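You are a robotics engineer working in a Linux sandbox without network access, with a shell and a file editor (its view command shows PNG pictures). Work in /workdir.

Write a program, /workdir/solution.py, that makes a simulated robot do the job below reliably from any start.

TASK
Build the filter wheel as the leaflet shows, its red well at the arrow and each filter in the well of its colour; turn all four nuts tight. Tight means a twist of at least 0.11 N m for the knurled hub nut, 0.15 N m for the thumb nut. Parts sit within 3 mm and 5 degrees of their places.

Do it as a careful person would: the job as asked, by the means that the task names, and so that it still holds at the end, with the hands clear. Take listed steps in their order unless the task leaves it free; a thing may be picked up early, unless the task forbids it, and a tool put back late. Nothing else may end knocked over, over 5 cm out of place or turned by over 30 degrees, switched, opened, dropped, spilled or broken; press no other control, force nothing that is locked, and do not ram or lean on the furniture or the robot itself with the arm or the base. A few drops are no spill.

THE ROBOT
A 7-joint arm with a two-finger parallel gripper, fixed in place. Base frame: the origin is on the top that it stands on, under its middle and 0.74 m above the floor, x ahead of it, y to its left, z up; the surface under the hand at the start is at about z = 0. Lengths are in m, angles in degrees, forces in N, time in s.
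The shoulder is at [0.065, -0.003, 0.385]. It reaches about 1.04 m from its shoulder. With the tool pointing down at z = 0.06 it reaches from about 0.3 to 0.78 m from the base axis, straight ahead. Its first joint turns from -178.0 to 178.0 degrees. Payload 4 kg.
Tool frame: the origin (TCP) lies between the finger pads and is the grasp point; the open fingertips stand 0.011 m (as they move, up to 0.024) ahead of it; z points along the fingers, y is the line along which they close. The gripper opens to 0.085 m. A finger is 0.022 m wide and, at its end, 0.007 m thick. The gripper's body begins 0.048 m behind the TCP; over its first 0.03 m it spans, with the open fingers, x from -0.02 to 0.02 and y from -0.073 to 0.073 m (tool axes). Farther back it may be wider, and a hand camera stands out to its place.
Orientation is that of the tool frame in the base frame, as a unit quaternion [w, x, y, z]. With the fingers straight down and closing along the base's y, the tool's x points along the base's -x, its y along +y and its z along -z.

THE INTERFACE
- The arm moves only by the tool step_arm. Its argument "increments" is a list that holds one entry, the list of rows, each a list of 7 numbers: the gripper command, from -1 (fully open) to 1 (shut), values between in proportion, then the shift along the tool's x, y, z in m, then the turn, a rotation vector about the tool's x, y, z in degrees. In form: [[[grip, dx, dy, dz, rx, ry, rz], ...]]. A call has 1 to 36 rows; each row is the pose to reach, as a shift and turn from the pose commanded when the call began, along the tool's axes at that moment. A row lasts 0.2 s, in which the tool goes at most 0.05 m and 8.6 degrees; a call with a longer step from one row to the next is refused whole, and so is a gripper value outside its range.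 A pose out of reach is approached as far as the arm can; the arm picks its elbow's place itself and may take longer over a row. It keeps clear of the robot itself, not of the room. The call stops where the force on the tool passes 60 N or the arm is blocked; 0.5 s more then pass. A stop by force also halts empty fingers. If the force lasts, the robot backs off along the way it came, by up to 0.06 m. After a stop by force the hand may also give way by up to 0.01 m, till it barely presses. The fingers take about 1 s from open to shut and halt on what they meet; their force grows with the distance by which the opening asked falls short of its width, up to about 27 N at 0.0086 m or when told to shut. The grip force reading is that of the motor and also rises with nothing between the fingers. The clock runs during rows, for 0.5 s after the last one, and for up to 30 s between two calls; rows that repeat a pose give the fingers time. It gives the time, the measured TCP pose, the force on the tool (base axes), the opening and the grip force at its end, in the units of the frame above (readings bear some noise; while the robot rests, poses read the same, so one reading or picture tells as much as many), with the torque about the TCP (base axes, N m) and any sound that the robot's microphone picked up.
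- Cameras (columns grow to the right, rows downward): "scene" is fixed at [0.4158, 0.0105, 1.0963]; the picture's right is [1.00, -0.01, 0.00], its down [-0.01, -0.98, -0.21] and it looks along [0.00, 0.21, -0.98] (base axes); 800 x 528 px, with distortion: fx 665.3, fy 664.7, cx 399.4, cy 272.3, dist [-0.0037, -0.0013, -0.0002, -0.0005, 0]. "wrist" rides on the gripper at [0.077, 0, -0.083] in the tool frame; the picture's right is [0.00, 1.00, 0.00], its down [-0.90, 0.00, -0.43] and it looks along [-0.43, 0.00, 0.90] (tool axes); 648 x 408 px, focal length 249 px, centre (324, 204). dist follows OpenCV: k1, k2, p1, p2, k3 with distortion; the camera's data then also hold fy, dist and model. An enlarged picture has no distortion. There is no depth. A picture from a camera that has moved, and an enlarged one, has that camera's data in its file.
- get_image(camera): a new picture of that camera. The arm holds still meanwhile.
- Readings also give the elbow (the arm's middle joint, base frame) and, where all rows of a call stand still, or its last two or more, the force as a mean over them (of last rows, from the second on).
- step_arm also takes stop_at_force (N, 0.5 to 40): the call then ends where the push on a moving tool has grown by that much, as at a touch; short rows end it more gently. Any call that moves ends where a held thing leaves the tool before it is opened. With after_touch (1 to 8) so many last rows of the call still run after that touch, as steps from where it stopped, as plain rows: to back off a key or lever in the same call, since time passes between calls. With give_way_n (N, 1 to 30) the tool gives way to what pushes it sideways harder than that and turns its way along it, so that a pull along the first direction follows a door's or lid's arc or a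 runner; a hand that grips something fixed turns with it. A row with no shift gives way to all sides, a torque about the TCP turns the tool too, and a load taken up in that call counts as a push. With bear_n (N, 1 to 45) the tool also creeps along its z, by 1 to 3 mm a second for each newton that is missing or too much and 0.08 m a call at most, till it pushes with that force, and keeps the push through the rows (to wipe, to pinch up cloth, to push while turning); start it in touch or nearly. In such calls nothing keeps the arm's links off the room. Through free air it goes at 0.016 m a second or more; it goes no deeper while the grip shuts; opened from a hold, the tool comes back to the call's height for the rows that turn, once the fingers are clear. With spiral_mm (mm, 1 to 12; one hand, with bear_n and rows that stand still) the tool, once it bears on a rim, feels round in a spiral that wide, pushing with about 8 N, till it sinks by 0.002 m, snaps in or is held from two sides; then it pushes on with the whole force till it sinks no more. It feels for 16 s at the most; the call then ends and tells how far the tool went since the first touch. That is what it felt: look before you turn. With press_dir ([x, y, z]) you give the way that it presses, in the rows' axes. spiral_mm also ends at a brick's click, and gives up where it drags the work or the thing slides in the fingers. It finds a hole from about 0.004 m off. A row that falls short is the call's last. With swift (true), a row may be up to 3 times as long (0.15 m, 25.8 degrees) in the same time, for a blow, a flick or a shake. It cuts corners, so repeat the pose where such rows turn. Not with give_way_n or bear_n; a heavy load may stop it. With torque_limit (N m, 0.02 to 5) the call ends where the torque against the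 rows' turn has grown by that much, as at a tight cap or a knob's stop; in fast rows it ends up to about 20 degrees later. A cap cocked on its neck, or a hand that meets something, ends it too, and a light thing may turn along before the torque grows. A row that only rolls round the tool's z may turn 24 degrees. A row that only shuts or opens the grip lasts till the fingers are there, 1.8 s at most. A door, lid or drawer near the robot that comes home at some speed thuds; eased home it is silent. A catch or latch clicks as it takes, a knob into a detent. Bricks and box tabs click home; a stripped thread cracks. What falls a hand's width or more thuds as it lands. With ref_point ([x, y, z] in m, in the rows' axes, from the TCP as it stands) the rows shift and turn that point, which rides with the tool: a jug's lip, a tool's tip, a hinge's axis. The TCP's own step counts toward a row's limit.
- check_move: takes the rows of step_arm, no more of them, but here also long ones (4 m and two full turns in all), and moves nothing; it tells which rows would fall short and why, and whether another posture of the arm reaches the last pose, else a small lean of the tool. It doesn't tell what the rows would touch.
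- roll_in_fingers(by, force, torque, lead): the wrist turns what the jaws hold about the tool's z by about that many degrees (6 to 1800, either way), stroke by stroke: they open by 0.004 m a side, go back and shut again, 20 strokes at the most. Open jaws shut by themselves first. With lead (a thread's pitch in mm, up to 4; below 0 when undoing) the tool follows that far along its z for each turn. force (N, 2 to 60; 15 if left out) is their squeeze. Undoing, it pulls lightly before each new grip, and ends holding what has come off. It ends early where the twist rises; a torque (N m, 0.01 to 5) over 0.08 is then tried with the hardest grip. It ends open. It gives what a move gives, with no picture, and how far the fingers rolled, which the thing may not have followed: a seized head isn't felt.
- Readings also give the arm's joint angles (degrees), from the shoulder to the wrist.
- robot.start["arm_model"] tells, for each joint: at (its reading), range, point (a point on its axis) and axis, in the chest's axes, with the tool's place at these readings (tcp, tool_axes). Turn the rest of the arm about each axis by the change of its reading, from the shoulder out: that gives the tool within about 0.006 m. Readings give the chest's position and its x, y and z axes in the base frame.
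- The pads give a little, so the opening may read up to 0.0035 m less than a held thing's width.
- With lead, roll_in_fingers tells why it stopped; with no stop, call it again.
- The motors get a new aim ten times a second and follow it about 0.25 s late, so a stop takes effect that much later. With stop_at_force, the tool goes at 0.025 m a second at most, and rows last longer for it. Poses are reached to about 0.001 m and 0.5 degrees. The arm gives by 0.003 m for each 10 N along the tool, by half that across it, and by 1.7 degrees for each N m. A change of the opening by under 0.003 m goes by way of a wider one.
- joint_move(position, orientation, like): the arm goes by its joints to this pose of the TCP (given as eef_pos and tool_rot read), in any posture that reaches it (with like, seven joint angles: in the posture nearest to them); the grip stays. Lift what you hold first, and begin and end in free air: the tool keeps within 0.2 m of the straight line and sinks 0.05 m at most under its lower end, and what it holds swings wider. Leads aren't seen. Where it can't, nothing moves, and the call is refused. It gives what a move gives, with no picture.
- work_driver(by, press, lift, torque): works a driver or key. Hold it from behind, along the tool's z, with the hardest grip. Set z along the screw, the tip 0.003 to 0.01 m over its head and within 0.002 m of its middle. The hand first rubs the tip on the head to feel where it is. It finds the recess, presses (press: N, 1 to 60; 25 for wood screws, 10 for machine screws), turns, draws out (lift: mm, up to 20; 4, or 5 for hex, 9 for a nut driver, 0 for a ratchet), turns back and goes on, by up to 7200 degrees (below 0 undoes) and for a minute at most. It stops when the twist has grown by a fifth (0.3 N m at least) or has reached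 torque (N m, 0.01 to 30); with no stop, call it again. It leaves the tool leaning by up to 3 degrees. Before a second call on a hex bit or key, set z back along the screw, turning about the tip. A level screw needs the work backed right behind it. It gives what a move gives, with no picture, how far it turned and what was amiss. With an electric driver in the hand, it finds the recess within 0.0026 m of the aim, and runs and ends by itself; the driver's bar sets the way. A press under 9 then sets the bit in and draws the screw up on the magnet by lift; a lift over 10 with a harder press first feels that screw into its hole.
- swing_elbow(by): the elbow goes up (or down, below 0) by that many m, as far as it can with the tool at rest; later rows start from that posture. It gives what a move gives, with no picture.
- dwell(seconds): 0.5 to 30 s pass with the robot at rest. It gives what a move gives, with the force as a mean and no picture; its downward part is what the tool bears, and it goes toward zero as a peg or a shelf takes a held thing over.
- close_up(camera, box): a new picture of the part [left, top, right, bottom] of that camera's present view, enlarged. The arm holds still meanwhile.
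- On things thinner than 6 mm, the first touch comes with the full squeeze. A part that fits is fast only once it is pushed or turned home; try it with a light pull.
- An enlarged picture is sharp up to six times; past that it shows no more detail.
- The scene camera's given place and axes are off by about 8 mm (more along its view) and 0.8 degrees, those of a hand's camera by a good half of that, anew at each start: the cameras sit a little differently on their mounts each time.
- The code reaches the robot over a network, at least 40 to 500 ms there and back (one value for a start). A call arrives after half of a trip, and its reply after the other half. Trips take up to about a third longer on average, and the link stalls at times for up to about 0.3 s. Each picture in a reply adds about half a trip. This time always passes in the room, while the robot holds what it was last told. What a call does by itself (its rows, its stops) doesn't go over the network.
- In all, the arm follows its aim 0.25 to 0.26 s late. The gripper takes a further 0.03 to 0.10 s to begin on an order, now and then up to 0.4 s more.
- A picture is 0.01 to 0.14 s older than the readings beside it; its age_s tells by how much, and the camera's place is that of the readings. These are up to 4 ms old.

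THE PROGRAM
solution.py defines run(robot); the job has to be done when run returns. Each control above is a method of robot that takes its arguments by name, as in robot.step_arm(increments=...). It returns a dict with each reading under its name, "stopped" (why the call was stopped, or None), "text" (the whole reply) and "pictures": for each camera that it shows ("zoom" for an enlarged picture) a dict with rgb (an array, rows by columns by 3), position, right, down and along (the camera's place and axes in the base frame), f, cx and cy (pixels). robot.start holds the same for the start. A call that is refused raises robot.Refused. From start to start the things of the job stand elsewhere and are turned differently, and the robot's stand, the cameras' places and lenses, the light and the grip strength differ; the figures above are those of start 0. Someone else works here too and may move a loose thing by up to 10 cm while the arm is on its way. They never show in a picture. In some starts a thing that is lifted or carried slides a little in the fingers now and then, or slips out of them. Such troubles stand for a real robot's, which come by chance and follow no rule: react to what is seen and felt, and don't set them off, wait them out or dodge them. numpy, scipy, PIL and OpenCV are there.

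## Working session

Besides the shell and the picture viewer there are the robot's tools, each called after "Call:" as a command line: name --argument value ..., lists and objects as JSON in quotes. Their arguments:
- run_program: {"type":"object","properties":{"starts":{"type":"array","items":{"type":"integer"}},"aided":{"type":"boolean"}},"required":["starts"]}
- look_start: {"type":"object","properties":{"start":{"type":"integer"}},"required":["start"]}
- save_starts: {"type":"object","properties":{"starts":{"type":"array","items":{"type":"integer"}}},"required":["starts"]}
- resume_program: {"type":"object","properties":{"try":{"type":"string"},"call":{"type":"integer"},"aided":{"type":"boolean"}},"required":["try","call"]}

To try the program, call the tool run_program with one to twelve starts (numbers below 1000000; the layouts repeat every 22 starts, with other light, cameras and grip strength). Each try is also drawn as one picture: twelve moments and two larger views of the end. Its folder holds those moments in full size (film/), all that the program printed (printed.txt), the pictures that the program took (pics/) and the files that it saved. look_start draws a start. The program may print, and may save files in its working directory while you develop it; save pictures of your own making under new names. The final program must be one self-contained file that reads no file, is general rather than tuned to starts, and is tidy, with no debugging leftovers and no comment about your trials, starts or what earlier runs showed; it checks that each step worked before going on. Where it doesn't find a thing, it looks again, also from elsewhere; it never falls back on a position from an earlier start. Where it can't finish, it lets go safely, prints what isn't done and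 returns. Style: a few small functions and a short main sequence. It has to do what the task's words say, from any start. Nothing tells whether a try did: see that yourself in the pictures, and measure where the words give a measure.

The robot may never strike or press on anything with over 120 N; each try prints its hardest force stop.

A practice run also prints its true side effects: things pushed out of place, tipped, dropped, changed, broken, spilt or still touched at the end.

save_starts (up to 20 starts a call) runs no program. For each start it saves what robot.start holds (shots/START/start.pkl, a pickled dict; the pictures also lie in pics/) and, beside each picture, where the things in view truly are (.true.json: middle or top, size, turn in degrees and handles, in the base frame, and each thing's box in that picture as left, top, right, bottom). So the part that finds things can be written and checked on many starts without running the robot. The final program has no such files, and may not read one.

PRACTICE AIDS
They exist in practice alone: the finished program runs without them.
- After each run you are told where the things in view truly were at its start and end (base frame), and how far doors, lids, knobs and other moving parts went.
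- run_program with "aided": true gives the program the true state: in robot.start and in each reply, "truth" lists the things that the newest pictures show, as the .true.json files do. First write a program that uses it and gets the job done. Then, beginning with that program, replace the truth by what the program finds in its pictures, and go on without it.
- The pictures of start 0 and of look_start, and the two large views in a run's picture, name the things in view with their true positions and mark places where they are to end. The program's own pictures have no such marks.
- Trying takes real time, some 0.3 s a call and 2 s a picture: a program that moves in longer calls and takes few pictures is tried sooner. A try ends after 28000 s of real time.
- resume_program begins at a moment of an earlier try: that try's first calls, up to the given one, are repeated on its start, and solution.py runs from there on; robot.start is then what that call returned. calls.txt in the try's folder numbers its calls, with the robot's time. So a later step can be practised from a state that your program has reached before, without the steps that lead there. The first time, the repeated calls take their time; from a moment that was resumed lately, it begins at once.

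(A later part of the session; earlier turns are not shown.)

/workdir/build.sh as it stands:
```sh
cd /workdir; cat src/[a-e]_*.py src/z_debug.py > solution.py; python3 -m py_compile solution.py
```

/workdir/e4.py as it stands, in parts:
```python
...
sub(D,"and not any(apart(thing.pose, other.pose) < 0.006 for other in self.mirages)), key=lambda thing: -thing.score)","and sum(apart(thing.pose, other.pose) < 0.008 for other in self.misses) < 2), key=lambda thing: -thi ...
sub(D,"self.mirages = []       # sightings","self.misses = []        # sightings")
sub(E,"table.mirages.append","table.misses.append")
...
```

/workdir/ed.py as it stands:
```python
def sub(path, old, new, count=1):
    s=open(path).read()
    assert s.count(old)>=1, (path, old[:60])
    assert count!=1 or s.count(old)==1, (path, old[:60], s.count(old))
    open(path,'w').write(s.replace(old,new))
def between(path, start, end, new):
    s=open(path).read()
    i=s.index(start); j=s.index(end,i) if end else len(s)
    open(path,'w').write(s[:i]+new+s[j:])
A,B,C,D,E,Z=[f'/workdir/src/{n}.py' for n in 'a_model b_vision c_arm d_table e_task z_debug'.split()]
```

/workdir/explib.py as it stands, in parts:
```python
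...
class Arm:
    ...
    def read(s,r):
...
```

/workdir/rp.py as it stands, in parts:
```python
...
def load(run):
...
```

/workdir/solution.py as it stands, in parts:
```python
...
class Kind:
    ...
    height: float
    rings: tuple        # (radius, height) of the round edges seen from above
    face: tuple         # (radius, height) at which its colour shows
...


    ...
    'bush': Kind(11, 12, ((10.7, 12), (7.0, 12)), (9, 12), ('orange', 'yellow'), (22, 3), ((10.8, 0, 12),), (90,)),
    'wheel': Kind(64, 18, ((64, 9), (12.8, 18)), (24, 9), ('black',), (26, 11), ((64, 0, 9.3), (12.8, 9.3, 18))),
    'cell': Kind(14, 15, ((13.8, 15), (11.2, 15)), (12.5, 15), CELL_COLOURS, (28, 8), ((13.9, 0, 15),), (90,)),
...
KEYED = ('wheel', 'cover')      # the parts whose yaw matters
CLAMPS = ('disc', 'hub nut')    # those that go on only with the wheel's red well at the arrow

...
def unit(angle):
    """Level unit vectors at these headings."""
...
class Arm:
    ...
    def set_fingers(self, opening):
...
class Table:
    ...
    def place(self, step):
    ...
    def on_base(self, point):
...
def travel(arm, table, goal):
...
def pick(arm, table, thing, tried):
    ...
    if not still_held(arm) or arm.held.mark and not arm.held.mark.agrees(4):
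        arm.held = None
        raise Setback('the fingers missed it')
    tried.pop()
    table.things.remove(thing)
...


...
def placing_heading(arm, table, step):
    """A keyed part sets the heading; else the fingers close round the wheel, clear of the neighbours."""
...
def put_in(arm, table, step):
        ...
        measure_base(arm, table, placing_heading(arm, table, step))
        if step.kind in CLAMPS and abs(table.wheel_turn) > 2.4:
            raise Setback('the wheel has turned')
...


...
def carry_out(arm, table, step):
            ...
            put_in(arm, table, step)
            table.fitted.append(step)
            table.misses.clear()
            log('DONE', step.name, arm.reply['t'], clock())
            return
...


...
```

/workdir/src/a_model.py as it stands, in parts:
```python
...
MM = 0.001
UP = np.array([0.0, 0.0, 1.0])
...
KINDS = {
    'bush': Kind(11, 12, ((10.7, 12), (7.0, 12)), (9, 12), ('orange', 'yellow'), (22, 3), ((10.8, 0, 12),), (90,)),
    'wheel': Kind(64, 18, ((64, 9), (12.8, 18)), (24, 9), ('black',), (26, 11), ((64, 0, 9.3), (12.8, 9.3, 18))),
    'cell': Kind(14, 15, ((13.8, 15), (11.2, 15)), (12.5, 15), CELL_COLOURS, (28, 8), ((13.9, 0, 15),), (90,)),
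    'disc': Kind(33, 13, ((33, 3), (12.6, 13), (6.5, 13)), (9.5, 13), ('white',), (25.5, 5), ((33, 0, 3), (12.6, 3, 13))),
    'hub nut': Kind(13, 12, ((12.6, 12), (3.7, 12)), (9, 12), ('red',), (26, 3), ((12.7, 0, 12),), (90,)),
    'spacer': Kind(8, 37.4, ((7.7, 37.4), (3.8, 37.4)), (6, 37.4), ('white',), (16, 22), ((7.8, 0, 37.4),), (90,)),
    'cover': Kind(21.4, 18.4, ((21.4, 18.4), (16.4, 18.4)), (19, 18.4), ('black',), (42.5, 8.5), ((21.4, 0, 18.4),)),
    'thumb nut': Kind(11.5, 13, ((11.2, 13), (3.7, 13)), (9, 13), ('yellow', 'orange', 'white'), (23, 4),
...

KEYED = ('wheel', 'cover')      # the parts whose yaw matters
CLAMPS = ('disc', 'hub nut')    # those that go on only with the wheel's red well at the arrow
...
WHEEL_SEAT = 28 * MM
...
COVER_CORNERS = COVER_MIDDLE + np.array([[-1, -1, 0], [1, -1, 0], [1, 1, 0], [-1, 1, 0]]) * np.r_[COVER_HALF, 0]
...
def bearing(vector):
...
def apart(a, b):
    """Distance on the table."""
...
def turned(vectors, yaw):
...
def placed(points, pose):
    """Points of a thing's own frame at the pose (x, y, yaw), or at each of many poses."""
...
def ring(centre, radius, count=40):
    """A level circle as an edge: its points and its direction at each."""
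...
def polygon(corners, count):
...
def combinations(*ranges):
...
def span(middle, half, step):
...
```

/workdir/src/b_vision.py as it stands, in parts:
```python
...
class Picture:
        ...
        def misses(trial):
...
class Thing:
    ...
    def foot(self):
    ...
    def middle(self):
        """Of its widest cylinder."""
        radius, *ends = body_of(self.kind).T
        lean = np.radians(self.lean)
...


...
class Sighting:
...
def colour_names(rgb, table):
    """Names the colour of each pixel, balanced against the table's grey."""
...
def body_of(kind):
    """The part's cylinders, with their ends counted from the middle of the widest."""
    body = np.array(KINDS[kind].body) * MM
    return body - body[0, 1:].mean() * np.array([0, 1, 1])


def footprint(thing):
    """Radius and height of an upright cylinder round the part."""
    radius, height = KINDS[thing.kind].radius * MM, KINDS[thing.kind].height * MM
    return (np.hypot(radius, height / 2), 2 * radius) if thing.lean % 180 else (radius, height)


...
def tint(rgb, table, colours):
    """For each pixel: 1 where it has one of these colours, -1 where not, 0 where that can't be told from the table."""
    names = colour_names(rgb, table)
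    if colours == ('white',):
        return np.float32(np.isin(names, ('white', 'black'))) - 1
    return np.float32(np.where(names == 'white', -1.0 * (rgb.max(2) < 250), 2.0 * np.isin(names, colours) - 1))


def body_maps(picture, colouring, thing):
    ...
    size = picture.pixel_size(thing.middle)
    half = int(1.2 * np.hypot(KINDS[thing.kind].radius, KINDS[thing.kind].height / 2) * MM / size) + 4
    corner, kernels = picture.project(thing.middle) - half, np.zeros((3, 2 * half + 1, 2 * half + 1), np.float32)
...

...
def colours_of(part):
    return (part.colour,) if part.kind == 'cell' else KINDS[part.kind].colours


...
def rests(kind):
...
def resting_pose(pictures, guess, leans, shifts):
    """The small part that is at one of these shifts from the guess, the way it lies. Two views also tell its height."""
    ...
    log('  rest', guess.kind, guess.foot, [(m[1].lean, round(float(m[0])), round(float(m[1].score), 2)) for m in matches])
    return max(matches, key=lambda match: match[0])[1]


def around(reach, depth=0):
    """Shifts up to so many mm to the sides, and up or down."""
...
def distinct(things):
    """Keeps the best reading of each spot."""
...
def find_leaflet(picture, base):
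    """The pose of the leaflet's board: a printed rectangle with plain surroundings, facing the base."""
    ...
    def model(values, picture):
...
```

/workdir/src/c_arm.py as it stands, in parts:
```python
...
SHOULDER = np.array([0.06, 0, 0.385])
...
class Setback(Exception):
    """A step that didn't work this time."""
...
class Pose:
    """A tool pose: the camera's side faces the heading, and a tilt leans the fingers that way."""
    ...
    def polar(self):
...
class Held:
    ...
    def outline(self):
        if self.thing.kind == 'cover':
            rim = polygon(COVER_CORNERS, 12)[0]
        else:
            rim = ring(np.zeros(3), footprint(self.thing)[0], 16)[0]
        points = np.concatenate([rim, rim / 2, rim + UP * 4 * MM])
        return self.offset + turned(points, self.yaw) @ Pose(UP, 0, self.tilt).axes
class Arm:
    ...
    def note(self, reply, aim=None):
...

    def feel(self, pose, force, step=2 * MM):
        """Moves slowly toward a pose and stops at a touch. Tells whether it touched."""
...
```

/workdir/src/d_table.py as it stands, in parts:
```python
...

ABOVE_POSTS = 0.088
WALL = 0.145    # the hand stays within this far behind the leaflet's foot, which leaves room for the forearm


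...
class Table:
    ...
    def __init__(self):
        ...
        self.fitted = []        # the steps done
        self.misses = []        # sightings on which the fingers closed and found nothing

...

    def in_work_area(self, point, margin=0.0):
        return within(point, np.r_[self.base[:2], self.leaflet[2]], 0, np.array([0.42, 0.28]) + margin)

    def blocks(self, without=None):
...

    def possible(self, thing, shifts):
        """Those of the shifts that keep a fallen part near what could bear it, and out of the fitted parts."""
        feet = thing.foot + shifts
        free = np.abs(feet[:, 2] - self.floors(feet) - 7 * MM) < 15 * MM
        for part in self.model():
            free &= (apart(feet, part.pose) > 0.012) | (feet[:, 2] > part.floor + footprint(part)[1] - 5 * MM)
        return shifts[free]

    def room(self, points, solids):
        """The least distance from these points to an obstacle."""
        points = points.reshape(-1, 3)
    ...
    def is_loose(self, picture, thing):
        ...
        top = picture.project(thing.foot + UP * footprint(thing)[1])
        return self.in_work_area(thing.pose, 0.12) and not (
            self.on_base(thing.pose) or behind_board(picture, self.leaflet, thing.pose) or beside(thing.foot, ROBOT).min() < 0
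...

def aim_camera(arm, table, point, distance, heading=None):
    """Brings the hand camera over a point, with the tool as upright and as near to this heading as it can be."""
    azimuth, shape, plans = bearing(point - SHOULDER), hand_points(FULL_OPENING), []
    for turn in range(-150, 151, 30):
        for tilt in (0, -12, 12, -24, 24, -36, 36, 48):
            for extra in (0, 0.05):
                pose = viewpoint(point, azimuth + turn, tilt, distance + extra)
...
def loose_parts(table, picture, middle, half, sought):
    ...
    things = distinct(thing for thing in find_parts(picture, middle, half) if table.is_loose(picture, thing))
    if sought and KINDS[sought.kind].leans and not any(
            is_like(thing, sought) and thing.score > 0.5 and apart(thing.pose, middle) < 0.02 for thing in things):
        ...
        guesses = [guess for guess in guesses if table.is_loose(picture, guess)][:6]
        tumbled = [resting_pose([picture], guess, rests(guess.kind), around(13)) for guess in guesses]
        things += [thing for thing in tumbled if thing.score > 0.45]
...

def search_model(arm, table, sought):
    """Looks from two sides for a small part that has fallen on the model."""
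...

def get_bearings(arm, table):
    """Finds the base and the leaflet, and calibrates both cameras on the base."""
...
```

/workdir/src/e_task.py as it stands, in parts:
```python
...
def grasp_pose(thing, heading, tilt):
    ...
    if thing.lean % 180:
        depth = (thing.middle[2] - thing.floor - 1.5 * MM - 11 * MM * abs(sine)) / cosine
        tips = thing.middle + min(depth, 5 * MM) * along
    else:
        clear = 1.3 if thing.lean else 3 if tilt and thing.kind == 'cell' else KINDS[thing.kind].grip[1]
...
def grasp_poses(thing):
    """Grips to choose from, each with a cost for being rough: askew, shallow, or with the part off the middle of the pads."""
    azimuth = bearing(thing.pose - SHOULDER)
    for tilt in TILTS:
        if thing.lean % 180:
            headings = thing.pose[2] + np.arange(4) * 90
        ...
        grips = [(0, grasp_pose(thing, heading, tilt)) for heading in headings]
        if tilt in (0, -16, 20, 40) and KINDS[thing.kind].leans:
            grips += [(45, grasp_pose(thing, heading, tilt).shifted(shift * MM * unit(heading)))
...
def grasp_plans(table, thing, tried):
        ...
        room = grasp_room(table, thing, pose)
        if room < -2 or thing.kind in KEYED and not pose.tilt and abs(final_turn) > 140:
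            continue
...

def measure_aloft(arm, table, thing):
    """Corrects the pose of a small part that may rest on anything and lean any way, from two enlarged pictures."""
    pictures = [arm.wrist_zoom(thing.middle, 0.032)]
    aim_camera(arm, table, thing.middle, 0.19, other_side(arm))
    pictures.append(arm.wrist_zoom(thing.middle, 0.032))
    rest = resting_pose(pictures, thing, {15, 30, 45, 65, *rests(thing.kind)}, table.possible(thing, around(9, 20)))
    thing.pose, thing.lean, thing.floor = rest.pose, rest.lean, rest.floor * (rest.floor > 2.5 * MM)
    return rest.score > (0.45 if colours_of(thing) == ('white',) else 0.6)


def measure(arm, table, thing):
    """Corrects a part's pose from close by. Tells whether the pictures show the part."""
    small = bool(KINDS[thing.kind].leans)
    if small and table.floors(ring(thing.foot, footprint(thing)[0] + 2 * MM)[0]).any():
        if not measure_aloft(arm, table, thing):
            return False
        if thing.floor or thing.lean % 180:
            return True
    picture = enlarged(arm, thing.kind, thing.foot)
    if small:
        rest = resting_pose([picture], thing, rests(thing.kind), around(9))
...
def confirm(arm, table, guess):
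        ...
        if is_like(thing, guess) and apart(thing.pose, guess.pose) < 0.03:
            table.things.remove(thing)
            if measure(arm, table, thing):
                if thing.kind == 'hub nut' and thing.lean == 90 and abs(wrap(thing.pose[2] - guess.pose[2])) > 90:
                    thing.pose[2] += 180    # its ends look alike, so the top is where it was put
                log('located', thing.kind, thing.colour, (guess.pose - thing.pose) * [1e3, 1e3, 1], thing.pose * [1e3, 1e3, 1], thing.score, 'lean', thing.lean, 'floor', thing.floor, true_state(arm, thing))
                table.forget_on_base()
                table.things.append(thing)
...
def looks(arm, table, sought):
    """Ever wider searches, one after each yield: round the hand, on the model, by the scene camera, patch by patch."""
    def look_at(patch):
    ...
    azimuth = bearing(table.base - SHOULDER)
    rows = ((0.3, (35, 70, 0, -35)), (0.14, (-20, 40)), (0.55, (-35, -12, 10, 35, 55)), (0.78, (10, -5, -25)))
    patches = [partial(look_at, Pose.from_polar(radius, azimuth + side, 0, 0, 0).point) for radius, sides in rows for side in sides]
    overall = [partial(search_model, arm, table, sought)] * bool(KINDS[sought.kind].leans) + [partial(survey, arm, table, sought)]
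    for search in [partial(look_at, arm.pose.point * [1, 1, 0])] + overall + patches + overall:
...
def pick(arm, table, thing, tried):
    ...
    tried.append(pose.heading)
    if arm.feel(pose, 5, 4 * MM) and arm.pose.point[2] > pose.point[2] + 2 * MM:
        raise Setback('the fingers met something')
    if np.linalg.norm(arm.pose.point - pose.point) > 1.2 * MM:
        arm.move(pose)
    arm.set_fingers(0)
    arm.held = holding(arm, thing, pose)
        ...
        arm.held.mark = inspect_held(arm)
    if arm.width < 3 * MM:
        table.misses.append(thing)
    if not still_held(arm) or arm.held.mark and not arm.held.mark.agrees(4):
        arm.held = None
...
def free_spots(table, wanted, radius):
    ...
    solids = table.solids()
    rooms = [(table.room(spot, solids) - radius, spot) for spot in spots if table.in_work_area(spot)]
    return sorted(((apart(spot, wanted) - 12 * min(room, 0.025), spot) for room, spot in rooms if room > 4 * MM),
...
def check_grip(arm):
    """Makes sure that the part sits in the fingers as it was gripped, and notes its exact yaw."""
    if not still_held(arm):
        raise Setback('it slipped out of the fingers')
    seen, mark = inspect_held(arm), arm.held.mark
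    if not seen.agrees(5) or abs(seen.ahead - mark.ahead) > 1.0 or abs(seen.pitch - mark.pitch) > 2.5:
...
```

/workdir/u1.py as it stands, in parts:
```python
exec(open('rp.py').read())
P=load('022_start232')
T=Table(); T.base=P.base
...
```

```bash
cd /workdir; cat > p1.py <<'E'
from ed import *
sub(B,"""    if colours == ('white',):
        return np.float32(np.isin(names, ('white', 'black'))) - 1
""","""    if colours == ('white',):
        return -2 * np.float32(~np.isin(names, ('white', 'black')) | (rgb.max(2) < 0.28 * table.max()))
""")
sub(B,'"""For each pixel: 1 where it has one of these colours, -1 where not, 0 where that can\'t be told from the table."""','"""For each pixel: above 0 where it has one of these colours, below where not, 0 where that can\'t be told from the table."""')
sub(B,"""    return max(matches, key=lambda match: match[0])[1]


def around""","""    return max(matches, key=lambda match: match[0] * (1.2 if match[1].lean in rests(guess.kind) else 1))[1]


def around""")
sub(D,"""    def in_work_area(self, point, margin=0.0):
        return within(point, np.r_[self.base[:2], self.leaflet[2]], 0, np.array([0.42, 0.28]) + margin)
""","""    def in_area(self, point, half):
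        return within(point, np.r_[self.base[:2], self.leaflet[2]], 0, half)
""")
sub(D,"self.in_work_area(thing.pose, 0.12)","self.in_area(thing.pose, SEARCH_AREA)")
sub(E,"table.in_work_area(spot)","table.in_area(spot, WORK_AREA)")
sub(D,"ABOVE_POSTS = 0.088\n","ABOVE_POSTS = 0.088\nWORK_AREA, SEARCH_AREA = (0.42, 0.28), (0.72, 0.4)     # how far they extend from the base, along the table and across it\n")
between(D,"    def possible(self","    def room(self",'''    def possible(self, thing, shifts):
        """Those of the shifts that keep a fallen part near what could bear it, and out of the fitted and the large parts."""
        feet = thing.foot + shifts
        free = np.abs(feet[:, 2] - self.floors(feet) - 4 * MM) < 18 * MM
        for part in self.model() + [other for other in self.things if other.kind in LARGE and other.kind != thing.kind]:
            for *axis, _, _, radius, top in solids_of(part):
                free &= (not 0 < radius < 0.03) | (apart(feet, axis) > 0.012) | (feet[:, 2] > top - 5 * MM)
        return shifts[free & ((thing.kind != 'cell') | (apart(feet, self.base) > 0.012))]

''')
sub(A,"KEYED = ('wheel', 'cover') ","LARGE = ('wheel', 'disc', 'cover')\nKEYED = ('wheel', 'cover') ")
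sub(D,"rests(guess.kind), around(13)) for guess in guesses]","rests(guess.kind), table.possible(guess, around(13))) for guess in guesses]")
sub(E,"{15, 30, 45, 65, *rests(thing.kind)}","{*range(10, 90, 10), *rests(thing.kind)}")
sub(E,"""    if arm.width < 3 * MM:
        table.misses.append(thing)
    if not still_held""","""    if not still_held(arm):
        table.misses.append(thing)
    if not still_held""")
sub(D,"# sightings on which the fingers closed and found nothing","# sightings on which the fingers closed and did not find the part")
sub(E,"((0.3, (35, 70, 0, -35)), (0.14, (-20, 40)), (0.55, (-35, -12, 10, 35, 55)), (0.78, (10, -5, -25)))","((0.3, (35, 70, 100, 0, -35)), (0.14, (-20, 40)), (0.55, (-35, -12, 10, 35, 55, 78)), (0.78, (10, -5, -25)))")
sub(D,"""def aim_camera(arm, table, point, distance, heading=None):
    \"\"\"Brings the hand camera over a point, with the tool as upright and as near to this heading as it can be.\"\"\"
""","""def aim_camera(arm, table, point, distance, heading=None):
    \"\"\"Brings the hand camera over a point, with the tool as upright and as near to this heading as it can be.\"\"\"
    if arm.wrist_flipped():
        park(arm, -20)
        arm.take_usual_posture()
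""")
sub(C,"    def feel(self","""    def wrist_flipped(self):
        \"\"\"Steep poses can flip the wrist over, and then it can't turn through its middle.\"\"\"
        return abs(self.reply['joint angles'][4]) > 80

    def take_usual_posture(self):
        pose = Pose.from_polar(*self.polar[:3], 0, 0)
        self.note(self.order('joint_move', position=list(pose.point + UP * self.level), like=[self.polar[1], 15, 0, 115, 0, 50, 0],
                             orientation=list(np.roll(Rotation.from_matrix(pose.axes).as_quat(), 1))))
        log('  POSTURE', self.reply['joint angles'], self.reply['stopped'])

    def feel(self""")
E
python3 p1.py; grep -n "def resting_pose" -A16 src/b_vision.py
cat > u2.py <<'E'
exec(open('rp.py').read())
def table_for(P,n):
    T=Table(); T.base=P.base; T.leaflet,_=find_leaflet(P(0),P.base); T.fitted=leaflet_steps()[:n]; return T
def loc(T,t): return (turned(t.middle-T.base*[1,1,0],-T.base[2])*1e3).round(1)
_log=log
for run,n,col,wide,close,true in [('022_start232',6,'purple',(113,114),(115,116),(-38,23,41,84)),('022_start233',5,'white',(104,105),(106,107),(-38,-22,41,114)),('022_start234',5,'white',(79,80),(164,165),(-38,-22,42,52)),('022_start234',5,'white',(161,162),(81,82),(-38,-22,42,52))]:
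    P=load(run); T=table_for(P,n); pictures=[P(i) for i in wide]; found=[]
    log=lambda *a:None
    t0=time.time()
    for spot in placed(combinations(span(0, 0.08, 0.04), span(0, 0.08, 0.04), 0), T.base):
        guess = Thing('cell', spot, col, 0, 90, T.floors(spot)[0] + 4 * MM)
        found.append(resting_pose(pictures, guess, {45, *rests(guess.kind)}, T.possible(guess, around(24, 30))))
    found=distinct(found)
    print(run,true,time.time()-t0); 
    for t in found[:4]: print('   ',loc(T,t),t.lean,round(float(t.score),2))
    log=_log
    th=found[0]; t0=time.time()
    r=resting_pose([P(i) for i in close], th, {*range(10, 90, 10), *rests('cell')}, T.possible(th, around(9, 20)))
    print('  close',loc(T,r),r.lean,r.score,time.time()-t0)
E
python3 u2.py
```

```text
385:def resting_pose(pictures, guess, leans, shifts):
386-    """The small part that is at one of these shifts from the guess, the way it lies. Two views also tell its height."""
387-    coarse, fine = [[(view, cv2.GaussianBlur(tint(view.rgb, table_colour(picture, guess.foot), colours_of(guess)), (0, 0), 1))
388-                     for picture in pictures for view in [picture.patch(guess.middle, size * MM)]] for size in (0.7, 0.45)]
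389-    nudges = combinations(span(0, 1.2, 0.3), span(0, 1.2, 0.3), span(0, 2 * (len(pictures) > 1), 0.5)) * MM
390-    matches = []
391-    for lean in leans:
392-        half = 180 * (lean % 180 > 0)
393-        _, thing = match_body(coarse, replace(guess, lean=lean), span(0, half, 10), shifts)
394-        matches.append(match_body(fine, thing, span(thing.pose[2], half / 20, 1.5), nudges))
395-    log('  rest', guess.kind, guess.foot, [(m[1].lean, round(float(m[0])), round(float(m[1].score), 2)) for m in matches])
396-    return max(matches, key=lambda match: match[0] * (1.2 if match[1].lean in rests(guess.kind) else 1))[1]
397-
398-
399-def around(reach, depth=0):
400-    """Shifts up to so many mm to the sides, and up or down."""
401-    return combinations(span(0, reach, 1), span(0, reach, 1), span(0, depth, 2)) * MM
022_start232 (-38, 23, 41, 84) 90.91465950012207
    [-38.2  22.4  41.7] 90 0.73
    [ -0.7 -42.1  57.4] 45 0.29
    [-35.1 -23.7  57.4] 45 0.24
    [ 35.3 -21.6  56.4] 45 0.24
  rest cell [0.3469 0.3166 0.0278] [(0, 103, 0.5), (70, 120, 0.61), (40, 120, 0.53), (10, 128, 0.62), (80, 159, 0.86), (50, 100, 0.47), (20, 140, 0.63), (90, 134, 0.71), (60, 107, 0.47), (30, 113, 0.51)]
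  close [-38.8  22.4  36.2] 90 0.71284175 11.214384078979492
022_start233 (-38, -22, 41, 114) 89.28514003753662
    [-32.8 -24.8  43.2] 90 0.36
    [-101.    -6.7   29.4] 90 0.31
    [-101.   -37.2   29.9] 90 0.3
    [-58.3 100.7  37.9] 90 0.23
  rest cell [0.3668 0.2744 0.0293] [(0, -62, 0.18), (70, -31, 0.25), (40, -66, 0.13), (10, -55, 0.24), (80, -20, 0.34), (50, -62, 0.13), (20, -53, 0.16), (90, 7, 0.48), (60, -48, 0.16), (30, -66, 0.11)]
  close [-35.  -21.7  65.2] 90 0.48087215 14.823012828826904
022_start234 (-38, -22, 42, 52) 107.2187511920929
    [-38.  -22.7  42.9] 45 0.48
    [-101.4  -56.1   29.4] 90 0.36
    [-101.4  -18.3   29.4] 90 0.34
    [-64.  102.4  29.9] 90 0.31
  rest cell [0.4104 0.2832 0.0278] [(0, -7, 0.31), (70, 12, 0.4), (40, 20, 0.44), (10, 4, 0.36), (80, 6, 0.37), (50, 33, 0.52), (20, 0, 0.35), (90, -5, 0.3), (60, 34, 0.51), (30, -1, 0.35)]
  close [-37.3 -21.1  40.1] 60 0.5121637 16.342811107635498
022_start234 (-38, -22, 42, 52) 97.0648238658905
    [-38.  -23.3  42.9] 45 0.49
    [-101.2  -24.1   34.9] 90 0.3
    [-62.4 105.6  30.4] 90 0.27
    [-101.4   25.6   36.9] 90 0.26
  rest cell [0.4104 0.2826 0.0278] [(0, -25, 0.27), (70, -6, 0.28), (40, -17, 0.27), (10, -17, 0.27), (80, 2, 0.33), (50, -13, 0.28), (20, -20, 0.24), (90, 4, 0.35), (60, -14, 0.27), (30, -13, 0.27)]
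  close [-35.9 -26.9  51.7] 90 0.34822634 17.35453748703003
```

```bash
cd /workdir; python3 - <<'E'
from ed import *
sub(B,"(1.2 if match[1].lean in rests(guess.kind) else 1)","(1 if match[1].lean else 1.2)")
sub(D,"{45, *rests(guess.kind)}","{30, 60, *rests(guess.kind)}")
E
sed -i 's/{45, \*rests/{30, 60, *rests/; s/for spot in placed(combinations(span(0, 0.08, 0.04), span(0, 0.08, 0.04), 0), T.base)/for spot in placed(combinations([-0.04], [-0.04,0,0.04], 0), T.base)/' u2.py; python3 u2.py; uptime
```

```text
022_start232 (-38, 23, 41, 84) 18.482945442199707
    [-33.9  19.7  47.3] 0 0.52
    [-29.4 -27.9  53.2] 90 0.11
  rest cell [0.3512 0.3139 0.0398] [(0, 123, 0.61), (70, 123, 0.63), (40, 124, 0.53), (10, 127, 0.6), (80, 154, 0.84), (50, 107, 0.51), (20, 129, 0.59), (90, 131, 0.69), (60, 99, 0.47), (30, 130, 0.57)]
  close [-39.6  22.5  40.8] 80 0.83663875 14.9985830783844
022_start233 (-38, -22, 41, 114) 16.995063543319702
    [-38.1 -21.   43.6] 60 0.43
    [-58.8  15.2  71.7] 90 -0.08
  rest cell [0.3614 0.2781 0.0278] [(0, -73, 0.15), (70, -33, 0.25), (40, -77, 0.09), (10, -65, 0.15), (80, -22, 0.35), (50, -72, 0.11), (20, -63, 0.18), (90, -33, 0.31), (60, -53, 0.15), (30, -77, 0.1)]
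  close [-38.  -16.6  52.3] 80 0.34815854 15.686539888381958
022_start234 (-38, -22, 42, 52) 21.17713475227356
    [-36.7 -21.3  41.1] 60 0.46
    [-59.6  14.3  70.2] 90 -0.09
  rest cell [0.4118 0.2846 0.0253] [(0, 0, 0.36), (70, 11, 0.4), (40, 12, 0.39), (10, 6, 0.37), (80, 4, 0.36), (50, 43, 0.57), (20, 3, 0.39), (90, -4, 0.31), (60, 36, 0.52), (30, -3, 0.34)]
  close [-38.  -21.3  42.8] 50 0.5652826 16.966718673706055
022_start234 (-38, -22, 42, 52) 21.024821996688843
    [-35.5 -21.7  43.6] 60 0.49
    [-16.3  15.4  70.2] 90 -0.1
  rest cell [0.413  0.2842 0.0278] [(0, -21, 0.29), (70, -6, 0.29), (40, -17, 0.27), (10, -18, 0.27), (80, 1, 0.33), (50, -13, 0.29), (20, -14, 0.26), (90, 5, 0.36), (60, -8, 0.3), (30, -18, 0.27)]
  close [-34.6 -25.3  60.7] 90 0.3552987 15.899178743362427
 02:31:59 up 10:38,  0 users,  load average: 1.04, 0.99, 0.94
```

```bash
cd /workdir; cat > p2.py <<'E'
from ed import *
sub(A,"((21.4, 0, 18.4),)),","((21.4, 6.5, 18.4),)),")
sub(A,"LARGE = ('wheel', 'disc', 'cover')\n","LARGE = ('wheel', 'disc', 'cover')      # the parts that are a plate with a hub\n")
sub(B,'''        """Of its widest cylinder."""
        radius''','''        """Of a large part's hub, or of a small part's widest cylinder."""
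        if self.kind in LARGE:
            return self.foot + UP * np.mean(KINDS[self.kind].body[-1][1:]) * MM
        radius''')
sub(B,'''    """The part's cylinders, with their ends counted from the middle of the widest."""
    body = np.array(KINDS[kind].body) * MM
''','''    """A large part's hub, or a small part's cylinders, with their ends counted from its middle."""
    body = np.array(KINDS[kind].body[-(kind in LARGE):]) * MM
''')
sub(B,'''    return (np.hypot(radius, height / 2), 2 * radius) if thing.lean % 180 else (radius, height)
''','''    sine, cosine = np.sin(np.radians(thing.lean)), abs(np.cos(np.radians(thing.lean)))
    return np.hypot(radius, height / 2 * (thing.lean % 180 > 0)), height * cosine + 2 * radius * sine
''')
sub(B,'''    names = colour_names(rgb, table)
    if colours == ('white',):
        return -2 * np.float32(~np.isin(names, ('white', 'black')) | (rgb.max(2) < 0.28 * table.max()))
''','''    names, dark = colour_names(rgb, table), rgb.max(2) < 0.28 * table.max()
    if colours == ('white',):
        return -2 * np.float32(dark | ~np.isin(names, ('white', 'black')))
    if colours == ('black',):
        return np.float32(dark)
''')
sub(B,"half = int(1.2 * np.hypot(KINDS[thing.kind].radius, KINDS[thing.kind].height / 2) * MM / size) + 4","half = int(1.2 * np.linalg.norm(body_of(thing.kind)[:, :2], axis=1).max() / size) + 4")
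sub(B,'''    return (part.colour,) if part.kind == 'cell' else KINDS[part.kind].colours
''','''    """Those of its body or hub."""
    return {'cell': (part.colour,), 'wheel': ('white',)}.get(part.kind, KINDS[part.kind].colours)
''')
sub(B,"span(0, half, 10), shifts)","span(guess.pose[2], half, 10), shifts)")
sub(B,'"""The small part that is at one','"""The part that is at one')
sub(D,"        self.misses = []","        self.fallen_at = None   # where the part in hand was lost\n        self.misses = []")
sub(D,"""        free = np.abs(feet[:, 2] - self.floors(feet) - 4 * MM) < 18 * MM
""","""        free = feet[:, 2] > -3 * MM if thing.kind in LARGE else np.abs(feet[:, 2] - self.floors(feet) - 4 * MM) < 18 * MM
""")
between(D,"def search_model(","def get_bearings(",'''def search_aloft(arm, table, sought):
    """Looks from two sides for a part that rests on others: a small one on the model, a large one where it fell."""
    large, pictures, found = sought.kind in LARGE, [], []
    if large and table.fallen_at is None:
        return
    middle = (table.fallen_at if large else table.base) * [1, 1, 0]
    if not large:
        measure_base(arm, table, bearing(table.base - SHOULDER))
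    for _ in range(2):
        aim_camera(arm, table, middle + UP * WHEEL_SEAT, 0.27, other_side(arm))
        pictures.append(arm.wrist_picture())
    for spot in middle + turned(combinations(span(0, 0.08, 0.04), span(0, 0.08, 0.04), 0), table.base[2]):
        guess = Thing(sought.kind, spot, sought.colour, 0, 90, 0.035 if large else table.floors(spot)[0] + 4 * MM)
        leans = (0, 20, 40) if large else {30, 60, *rests(guess.kind)}
        found.append(resting_pose(pictures, guess, leans, table.possible(guess, around(24, 36))))
    found = distinct(thing for thing in found if thing.score > 0.4)
    log('  aloft', [(thing.foot.round(3), thing.lean, round(float(thing.score), 2)) for thing in found])
    table.things += found[:3]


''')
sub(E,"[partial(search_model, arm, table, sought)] * bool(KINDS[sought.kind].leans) + [partial(survey, arm, table, sought)]","[partial(search, arm, table, sought) for search in (search_aloft, survey)]")
sub(E,"round the hand, on the model, by","round the hand, on other things, by")
sub(E,"""        depth = (thing.middle[2] - thing.floor - 1.5 * MM - 11 * MM * abs(sine)) / cosine
        tips = thing.middle + min(depth, 5 * MM) * along
""","""        depth = (thing.middle[2] - thing.floor - 1.5 * MM - 11 * MM * abs(sine)) / cosine
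        tips = thing.middle + (3 * MM if thing.kind in LARGE else min(depth, 5 * MM)) * along
""")
sub(E,"""    azimuth = bearing(thing.pose - SHOULDER)
    for tilt in TILTS:
""","""    if thing.lean and thing.kind in LARGE:
        yield from ((0, grasp_pose(thing, thing.pose[2] + 90 + 90 * sign, sign * thing.lean)) for sign in (-1, 1))
        return
    azimuth = bearing(thing.pose - SHOULDER)
    for tilt in TILTS:
""")
sub(E,"thing.kind in KEYED and not pose.tilt and abs(final_turn) > 140","thing.kind in KEYED and not (pose.tilt or thing.floor) and abs(final_turn) > 140")
between(E,"def measure_aloft(","    picture = enlarged(arm, thing.kind, thing.foot)",'''def measure_aloft(arm, table, thing):
    """Corrects the pose of a part that may rest on anything and lean any way, from two enlarged pictures."""
    pictures = [arm.wrist_zoom(thing.middle, 0.04)]
    aim_camera(arm, table, thing.middle, 0.19, other_side(arm))
    pictures.append(arm.wrist_zoom(thing.middle, 0.04))
    leans = range(0, 50, 7) if thing.kind in LARGE else {*range(10, 90, 10), *rests(thing.kind)}
    rest = resting_pose(pictures, thing, leans, table.possible(thing, around(12, 24)))
    thing.pose, thing.lean, thing.floor = rest.pose, rest.lean, rest.floor * (rest.floor > 2.5 * MM)
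    return rest.score > (0.45 if colours_of(thing)[0] in ('white', 'black') else 0.6)


def measure(arm, table, thing):
    """Corrects a part's pose from close by. Tells whether the pictures show the part."""
    small = thing.kind not in LARGE
    if table.floors(ring(thing.foot, footprint(thing)[0] + 2 * MM)[0]).any() if small else table.fallen_at is not None:
        if not measure_aloft(arm, table, thing):
            return False
        if thing.floor or thing.lean % 180:
            return True
''')
sub(E,"""    if arm.feel(pose, 5, 4 * MM) and arm.pose.point[2] > pose.point[2] + 2 * MM:
        raise Setback('the fingers met something')
    if np.linalg.norm(arm.pose.point - pose.point) > 1.2 * MM:
        arm.move(pose)
""","""    touched = arm.feel(pose, 5, 4 * MM)
    if touched and arm.pose.point[2] > pose.point[2] + (6 if thing.floor else 2) * MM:
        raise Setback('the fingers met something')
    if np.linalg.norm(arm.pose.point - pose.point) > 1.2 * MM and not (touched and thing.floor):
        arm.move(pose)
""")
sub(E,"""    table.things.remove(thing)
    arm.move(start)
""","""    table.things.remove(thing)
    table.fallen_at = None
    arm.move(start)
    if thing.floor:
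        arm.withdraw(0.16)
""")
sub(E,"""        if not still_held(arm):
            let_go(arm, table)
""","""        if not still_held(arm):
            table.fallen_at = arm.foot()
            let_go(arm, table)
""")
sub(C,"""        if self.thing.kind == 'cover':
            rim = polygon(COVER_CORNERS, 12)[0]
        else:
            rim = ring(np.zeros(3), footprint(self.thing)[0], 16)[0]
""","""        if self.thing.kind == 'cover':      # the yaw of one that fell is not known
            rim = ring(np.zeros(3), 0.127, 48)[0] if self.thing.floor else polygon(COVER_CORNERS, 12)[0]
        else:
            rim = ring(np.zeros(3), footprint(self.thing)[0], 16)[0]
""")
sub(D,"if sought and KINDS[sought.kind].leans and not any(","if sought and sought.kind not in LARGE and not any(")
sub(E,"if tilt in (0, -16, 20, 40) and KINDS[thing.kind].leans:","if tilt in (0, -16, 20, 40) and thing.kind not in LARGE:")
E
python3 p2.py; sh build.sh; grep -n "leans\|on_base" src/*.py | cut -c1-190
```

```text
src/a_model.py:31:    leans: tuple = ()   # how far from upright it can come to rest after a fall
src/b_vision.py:388:    return 0, *KINDS[kind].leans
src/b_vision.py:391:def resting_pose(pictures, guess, leans, shifts):
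src/b_vision.py:397:    for lean in leans:
src/c_arm.py:23:    """A tool pose: the camera's side faces the heading, and a tilt leans the fingers that way."""
src/d_table.py:60:    def on_base(self, point):
src/d_table.py:111:            self.on_base(thing.pose) or behind_board(picture, self.leaflet, thing.pose) or beside(thing.foot, ROBOT).min() < 0
src/d_table.py:122:    def forget_on_base(self):
src/d_table.py:123:        self.things = [thing for thing in self.things if not self.on_base(thing.pose)]
src/d_table.py:259:        leans = (0, 20, 40) if large else {30, 60, *rests(guess.kind)}
src/d_table.py:260:        found.append(resting_pose(pictures, guess, leans, table.possible(guess, around(24, 36))))
src/e_task.py:104:    leans = range(0, 50, 7) if thing.kind in LARGE else {*range(10, 90, 10), *rests(thing.kind)}
src/e_task.py:105:    rest = resting_pose(pictures, thing, leans, table.possible(thing, around(12, 24)))
src/e_task.py:148:                table.forget_on_base()
src/e_task.py:465:            if step.kind in (*CLAMPS, 'cover') and not any(table.on_base(thing.pose) for thing in table.things):
```

```bash
cd /workdir; cat > p3.py <<'E'
from ed import *
sub(A,"((64, 9), (12.8, 18)),","((64, 9), (12.8, 18), (6.5, 18)),")
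sub(A,"# (radius, height) of the round edges seen from above","# (radius, height) of the round edges seen from above, the bore's last")
sub(A,"CLAMPS = ('disc', 'hub nut')    # those that go on only","CLAMPS = ('disc', 'hub nut', 'cover')   # those that go on only")
sub(D,"""            for *axis, _, _, radius, top in solids_of(part):
                free &= (not 0 < radius < 0.03) | (apart(feet, axis) > 0.012) | (feet[:, 2] > top - 5 * MM)
""","""            for *axis, radius, top in solids_of(part):
                if KINDS[thing.kind].rings[-1][0] * MM < radius < 0.03:
                    free &= (apart(feet, axis) > 0.012) | (feet[:, 2] > top - 5 * MM)
""")
sub(D,"# where the part in hand was lost","# where the part that is to be fitted has left the hand")
sub(E,"abs(table.wheel_turn) > 2.4","abs(table.wheel_turn) > 3.5")
sub(E,"""    arm.held = None
    if step.torque:
""","""    arm.held, table.fallen_at = None, table.place(step)
    if step.torque:
""")
sub(E,"if step.kind in (*CLAMPS, 'cover') and not any(table.on_base(thing.pose) for thing in table.things):","if step.kind in CLAMPS and table.fallen_at is None:")
sub(E,"""            table.fitted.append(step)
            table.misses.clear()
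""","""            table.fitted.append(step)
            table.fallen_at, table.misses = None, []
""")
E
python3 p3.py; sh build.sh
cat > drops3.py <<'E'


_put_in, _drops, _looks = put_in, {'rng': None}, looks
TIMES = {'wheel': 2, 'disc': 2, 'cover': 2, 'thumb nut': 1}


def looks(arm, table, sought):
    for k, _ in enumerate(_looks(arm, table, sought)):
        yield
        if k >= 2:
            return


def put_in(arm, table, step):
    if _drops['rng'] is None:
        _drops['rng'] = np.random.default_rng(int(abs(table.base[0]) * 1e7) % 100000)
    rng = _drops['rng']
    if _drops.get(step.kind, 0) >= TIMES.get(step.kind, 0):
        return _put_in(arm, table, step)
    _drops[step.kind] = _drops.get(step.kind, 0) + 1
    heading, how = placing_heading(arm, table, step), rng.random()
    if how < 0.3:
        pose = Pose(table.base * [1, 1, 0] + UP * 0.15 + rng.normal(0, 0.001, 3), heading)
    else:
        pose = Pose(table.base * [1, 1, 0] + UP * 0.135 + rng.uniform(0.02, 0.15 if step.kind in KEYED else 0.1) * unit(rng.uniform(150, 390) + table.base[2]), heading + rng.uniform(-20, 20))
    travel(arm, table, pose)
    arm.set_fingers(arm.width + 0.012)
    arm.opening = 0
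    arm.wrist_picture((0, 0, 648, 408))
    name = {'wheel': 'filter wheel'}.get(step.kind, step.kind)
    near = [(np.round(turned(np.array(t['centre']) - table.base * [1, 1, 0], -table.base[2]) * 1e3).tolist(), t['tilt']) for t in arm.reply.get('truth') or []
            if name in t['name'] and apart(t['centre'], table.base) < 0.26]
    log('DROP', step.name, turned(pose.point - table.base * [1, 1, 0], -table.base[2]) * 1e3, near)
    raise Setback('TEST DROP')


_steps = leaflet_steps


def leaflet_steps():
    steps = _steps()
    return [s for s in steps if s.colour not in ('yellow', 'white', 'blue')][:-2]


def true_state(arm, thing):
    name = {'wheel': 'filter wheel'}.get(thing.kind, thing.kind)
    truth = [t for t in arm.reply.get('truth') or [] if name in t['name']]
    near = sorted(truth, key=lambda t: apart(t['centre'], thing.pose))[:1]
    return ''.join(f"TRUE {t['name']} {t['centre']} tilt {t['tilt']} yaw {t['yaw']}" for t in near)
E
cat drops3.py >> solution.py; python3 -m py_compile solution.py; cat > u3.py <<'E'
exec(open('rp.py').read())
# the mounted wheel and the loose cover, as if they had fallen there
P=load('022_start233'); T=Table(); T.base=P.base; T.fitted=leaflet_steps()[:1]
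g=Thing('wheel',T.base*[1,1,0]+[0.01,0,0],None,0,90,0.035); t0=time.time()
r=resting_pose([P(104),P(105)],g,(0,20,40),T.possible(g,around(24,36))); print(r,T.base,time.time()-t0)
r=resting_pose([P(106),P(107)],r,range(0,50,7),T.possible(r,around(12,24))); print(r,T.base,time.time()-t0)
E
python3 u3.py
```

```text
  rest wheel [0.409 0.3   0.035] [(0, 45, 0.7), (20, 47, 0.67), (40, 24, 0.5)]
Thing(kind='wheel', pose=array([0.3997, 0.3003, 0.    ]), colour=None, score=np.float32(0.6989107), lean=0, floor=np.float64(0.029500000000000002)) [0.399 0.3   1.379] 5.134467840194702
  rest wheel [0.3997 0.3003 0.0295] [(0, 36, 0.66), (7, 37, 0.66), (14, 34, 0.64), (21, 22, 0.57), (28, 14, 0.52), (35, 21, 0.51), (42, 17, 0.48), (49, 15, 0.45)]
Thing(kind='wheel', pose=array([0.4   , 0.3003, 0.    ]), colour=None, score=np.float32(0.6558919), lean=0, floor=np.float64(0.0285)) [0.399 0.3   1.379] 18.303706169128418
```

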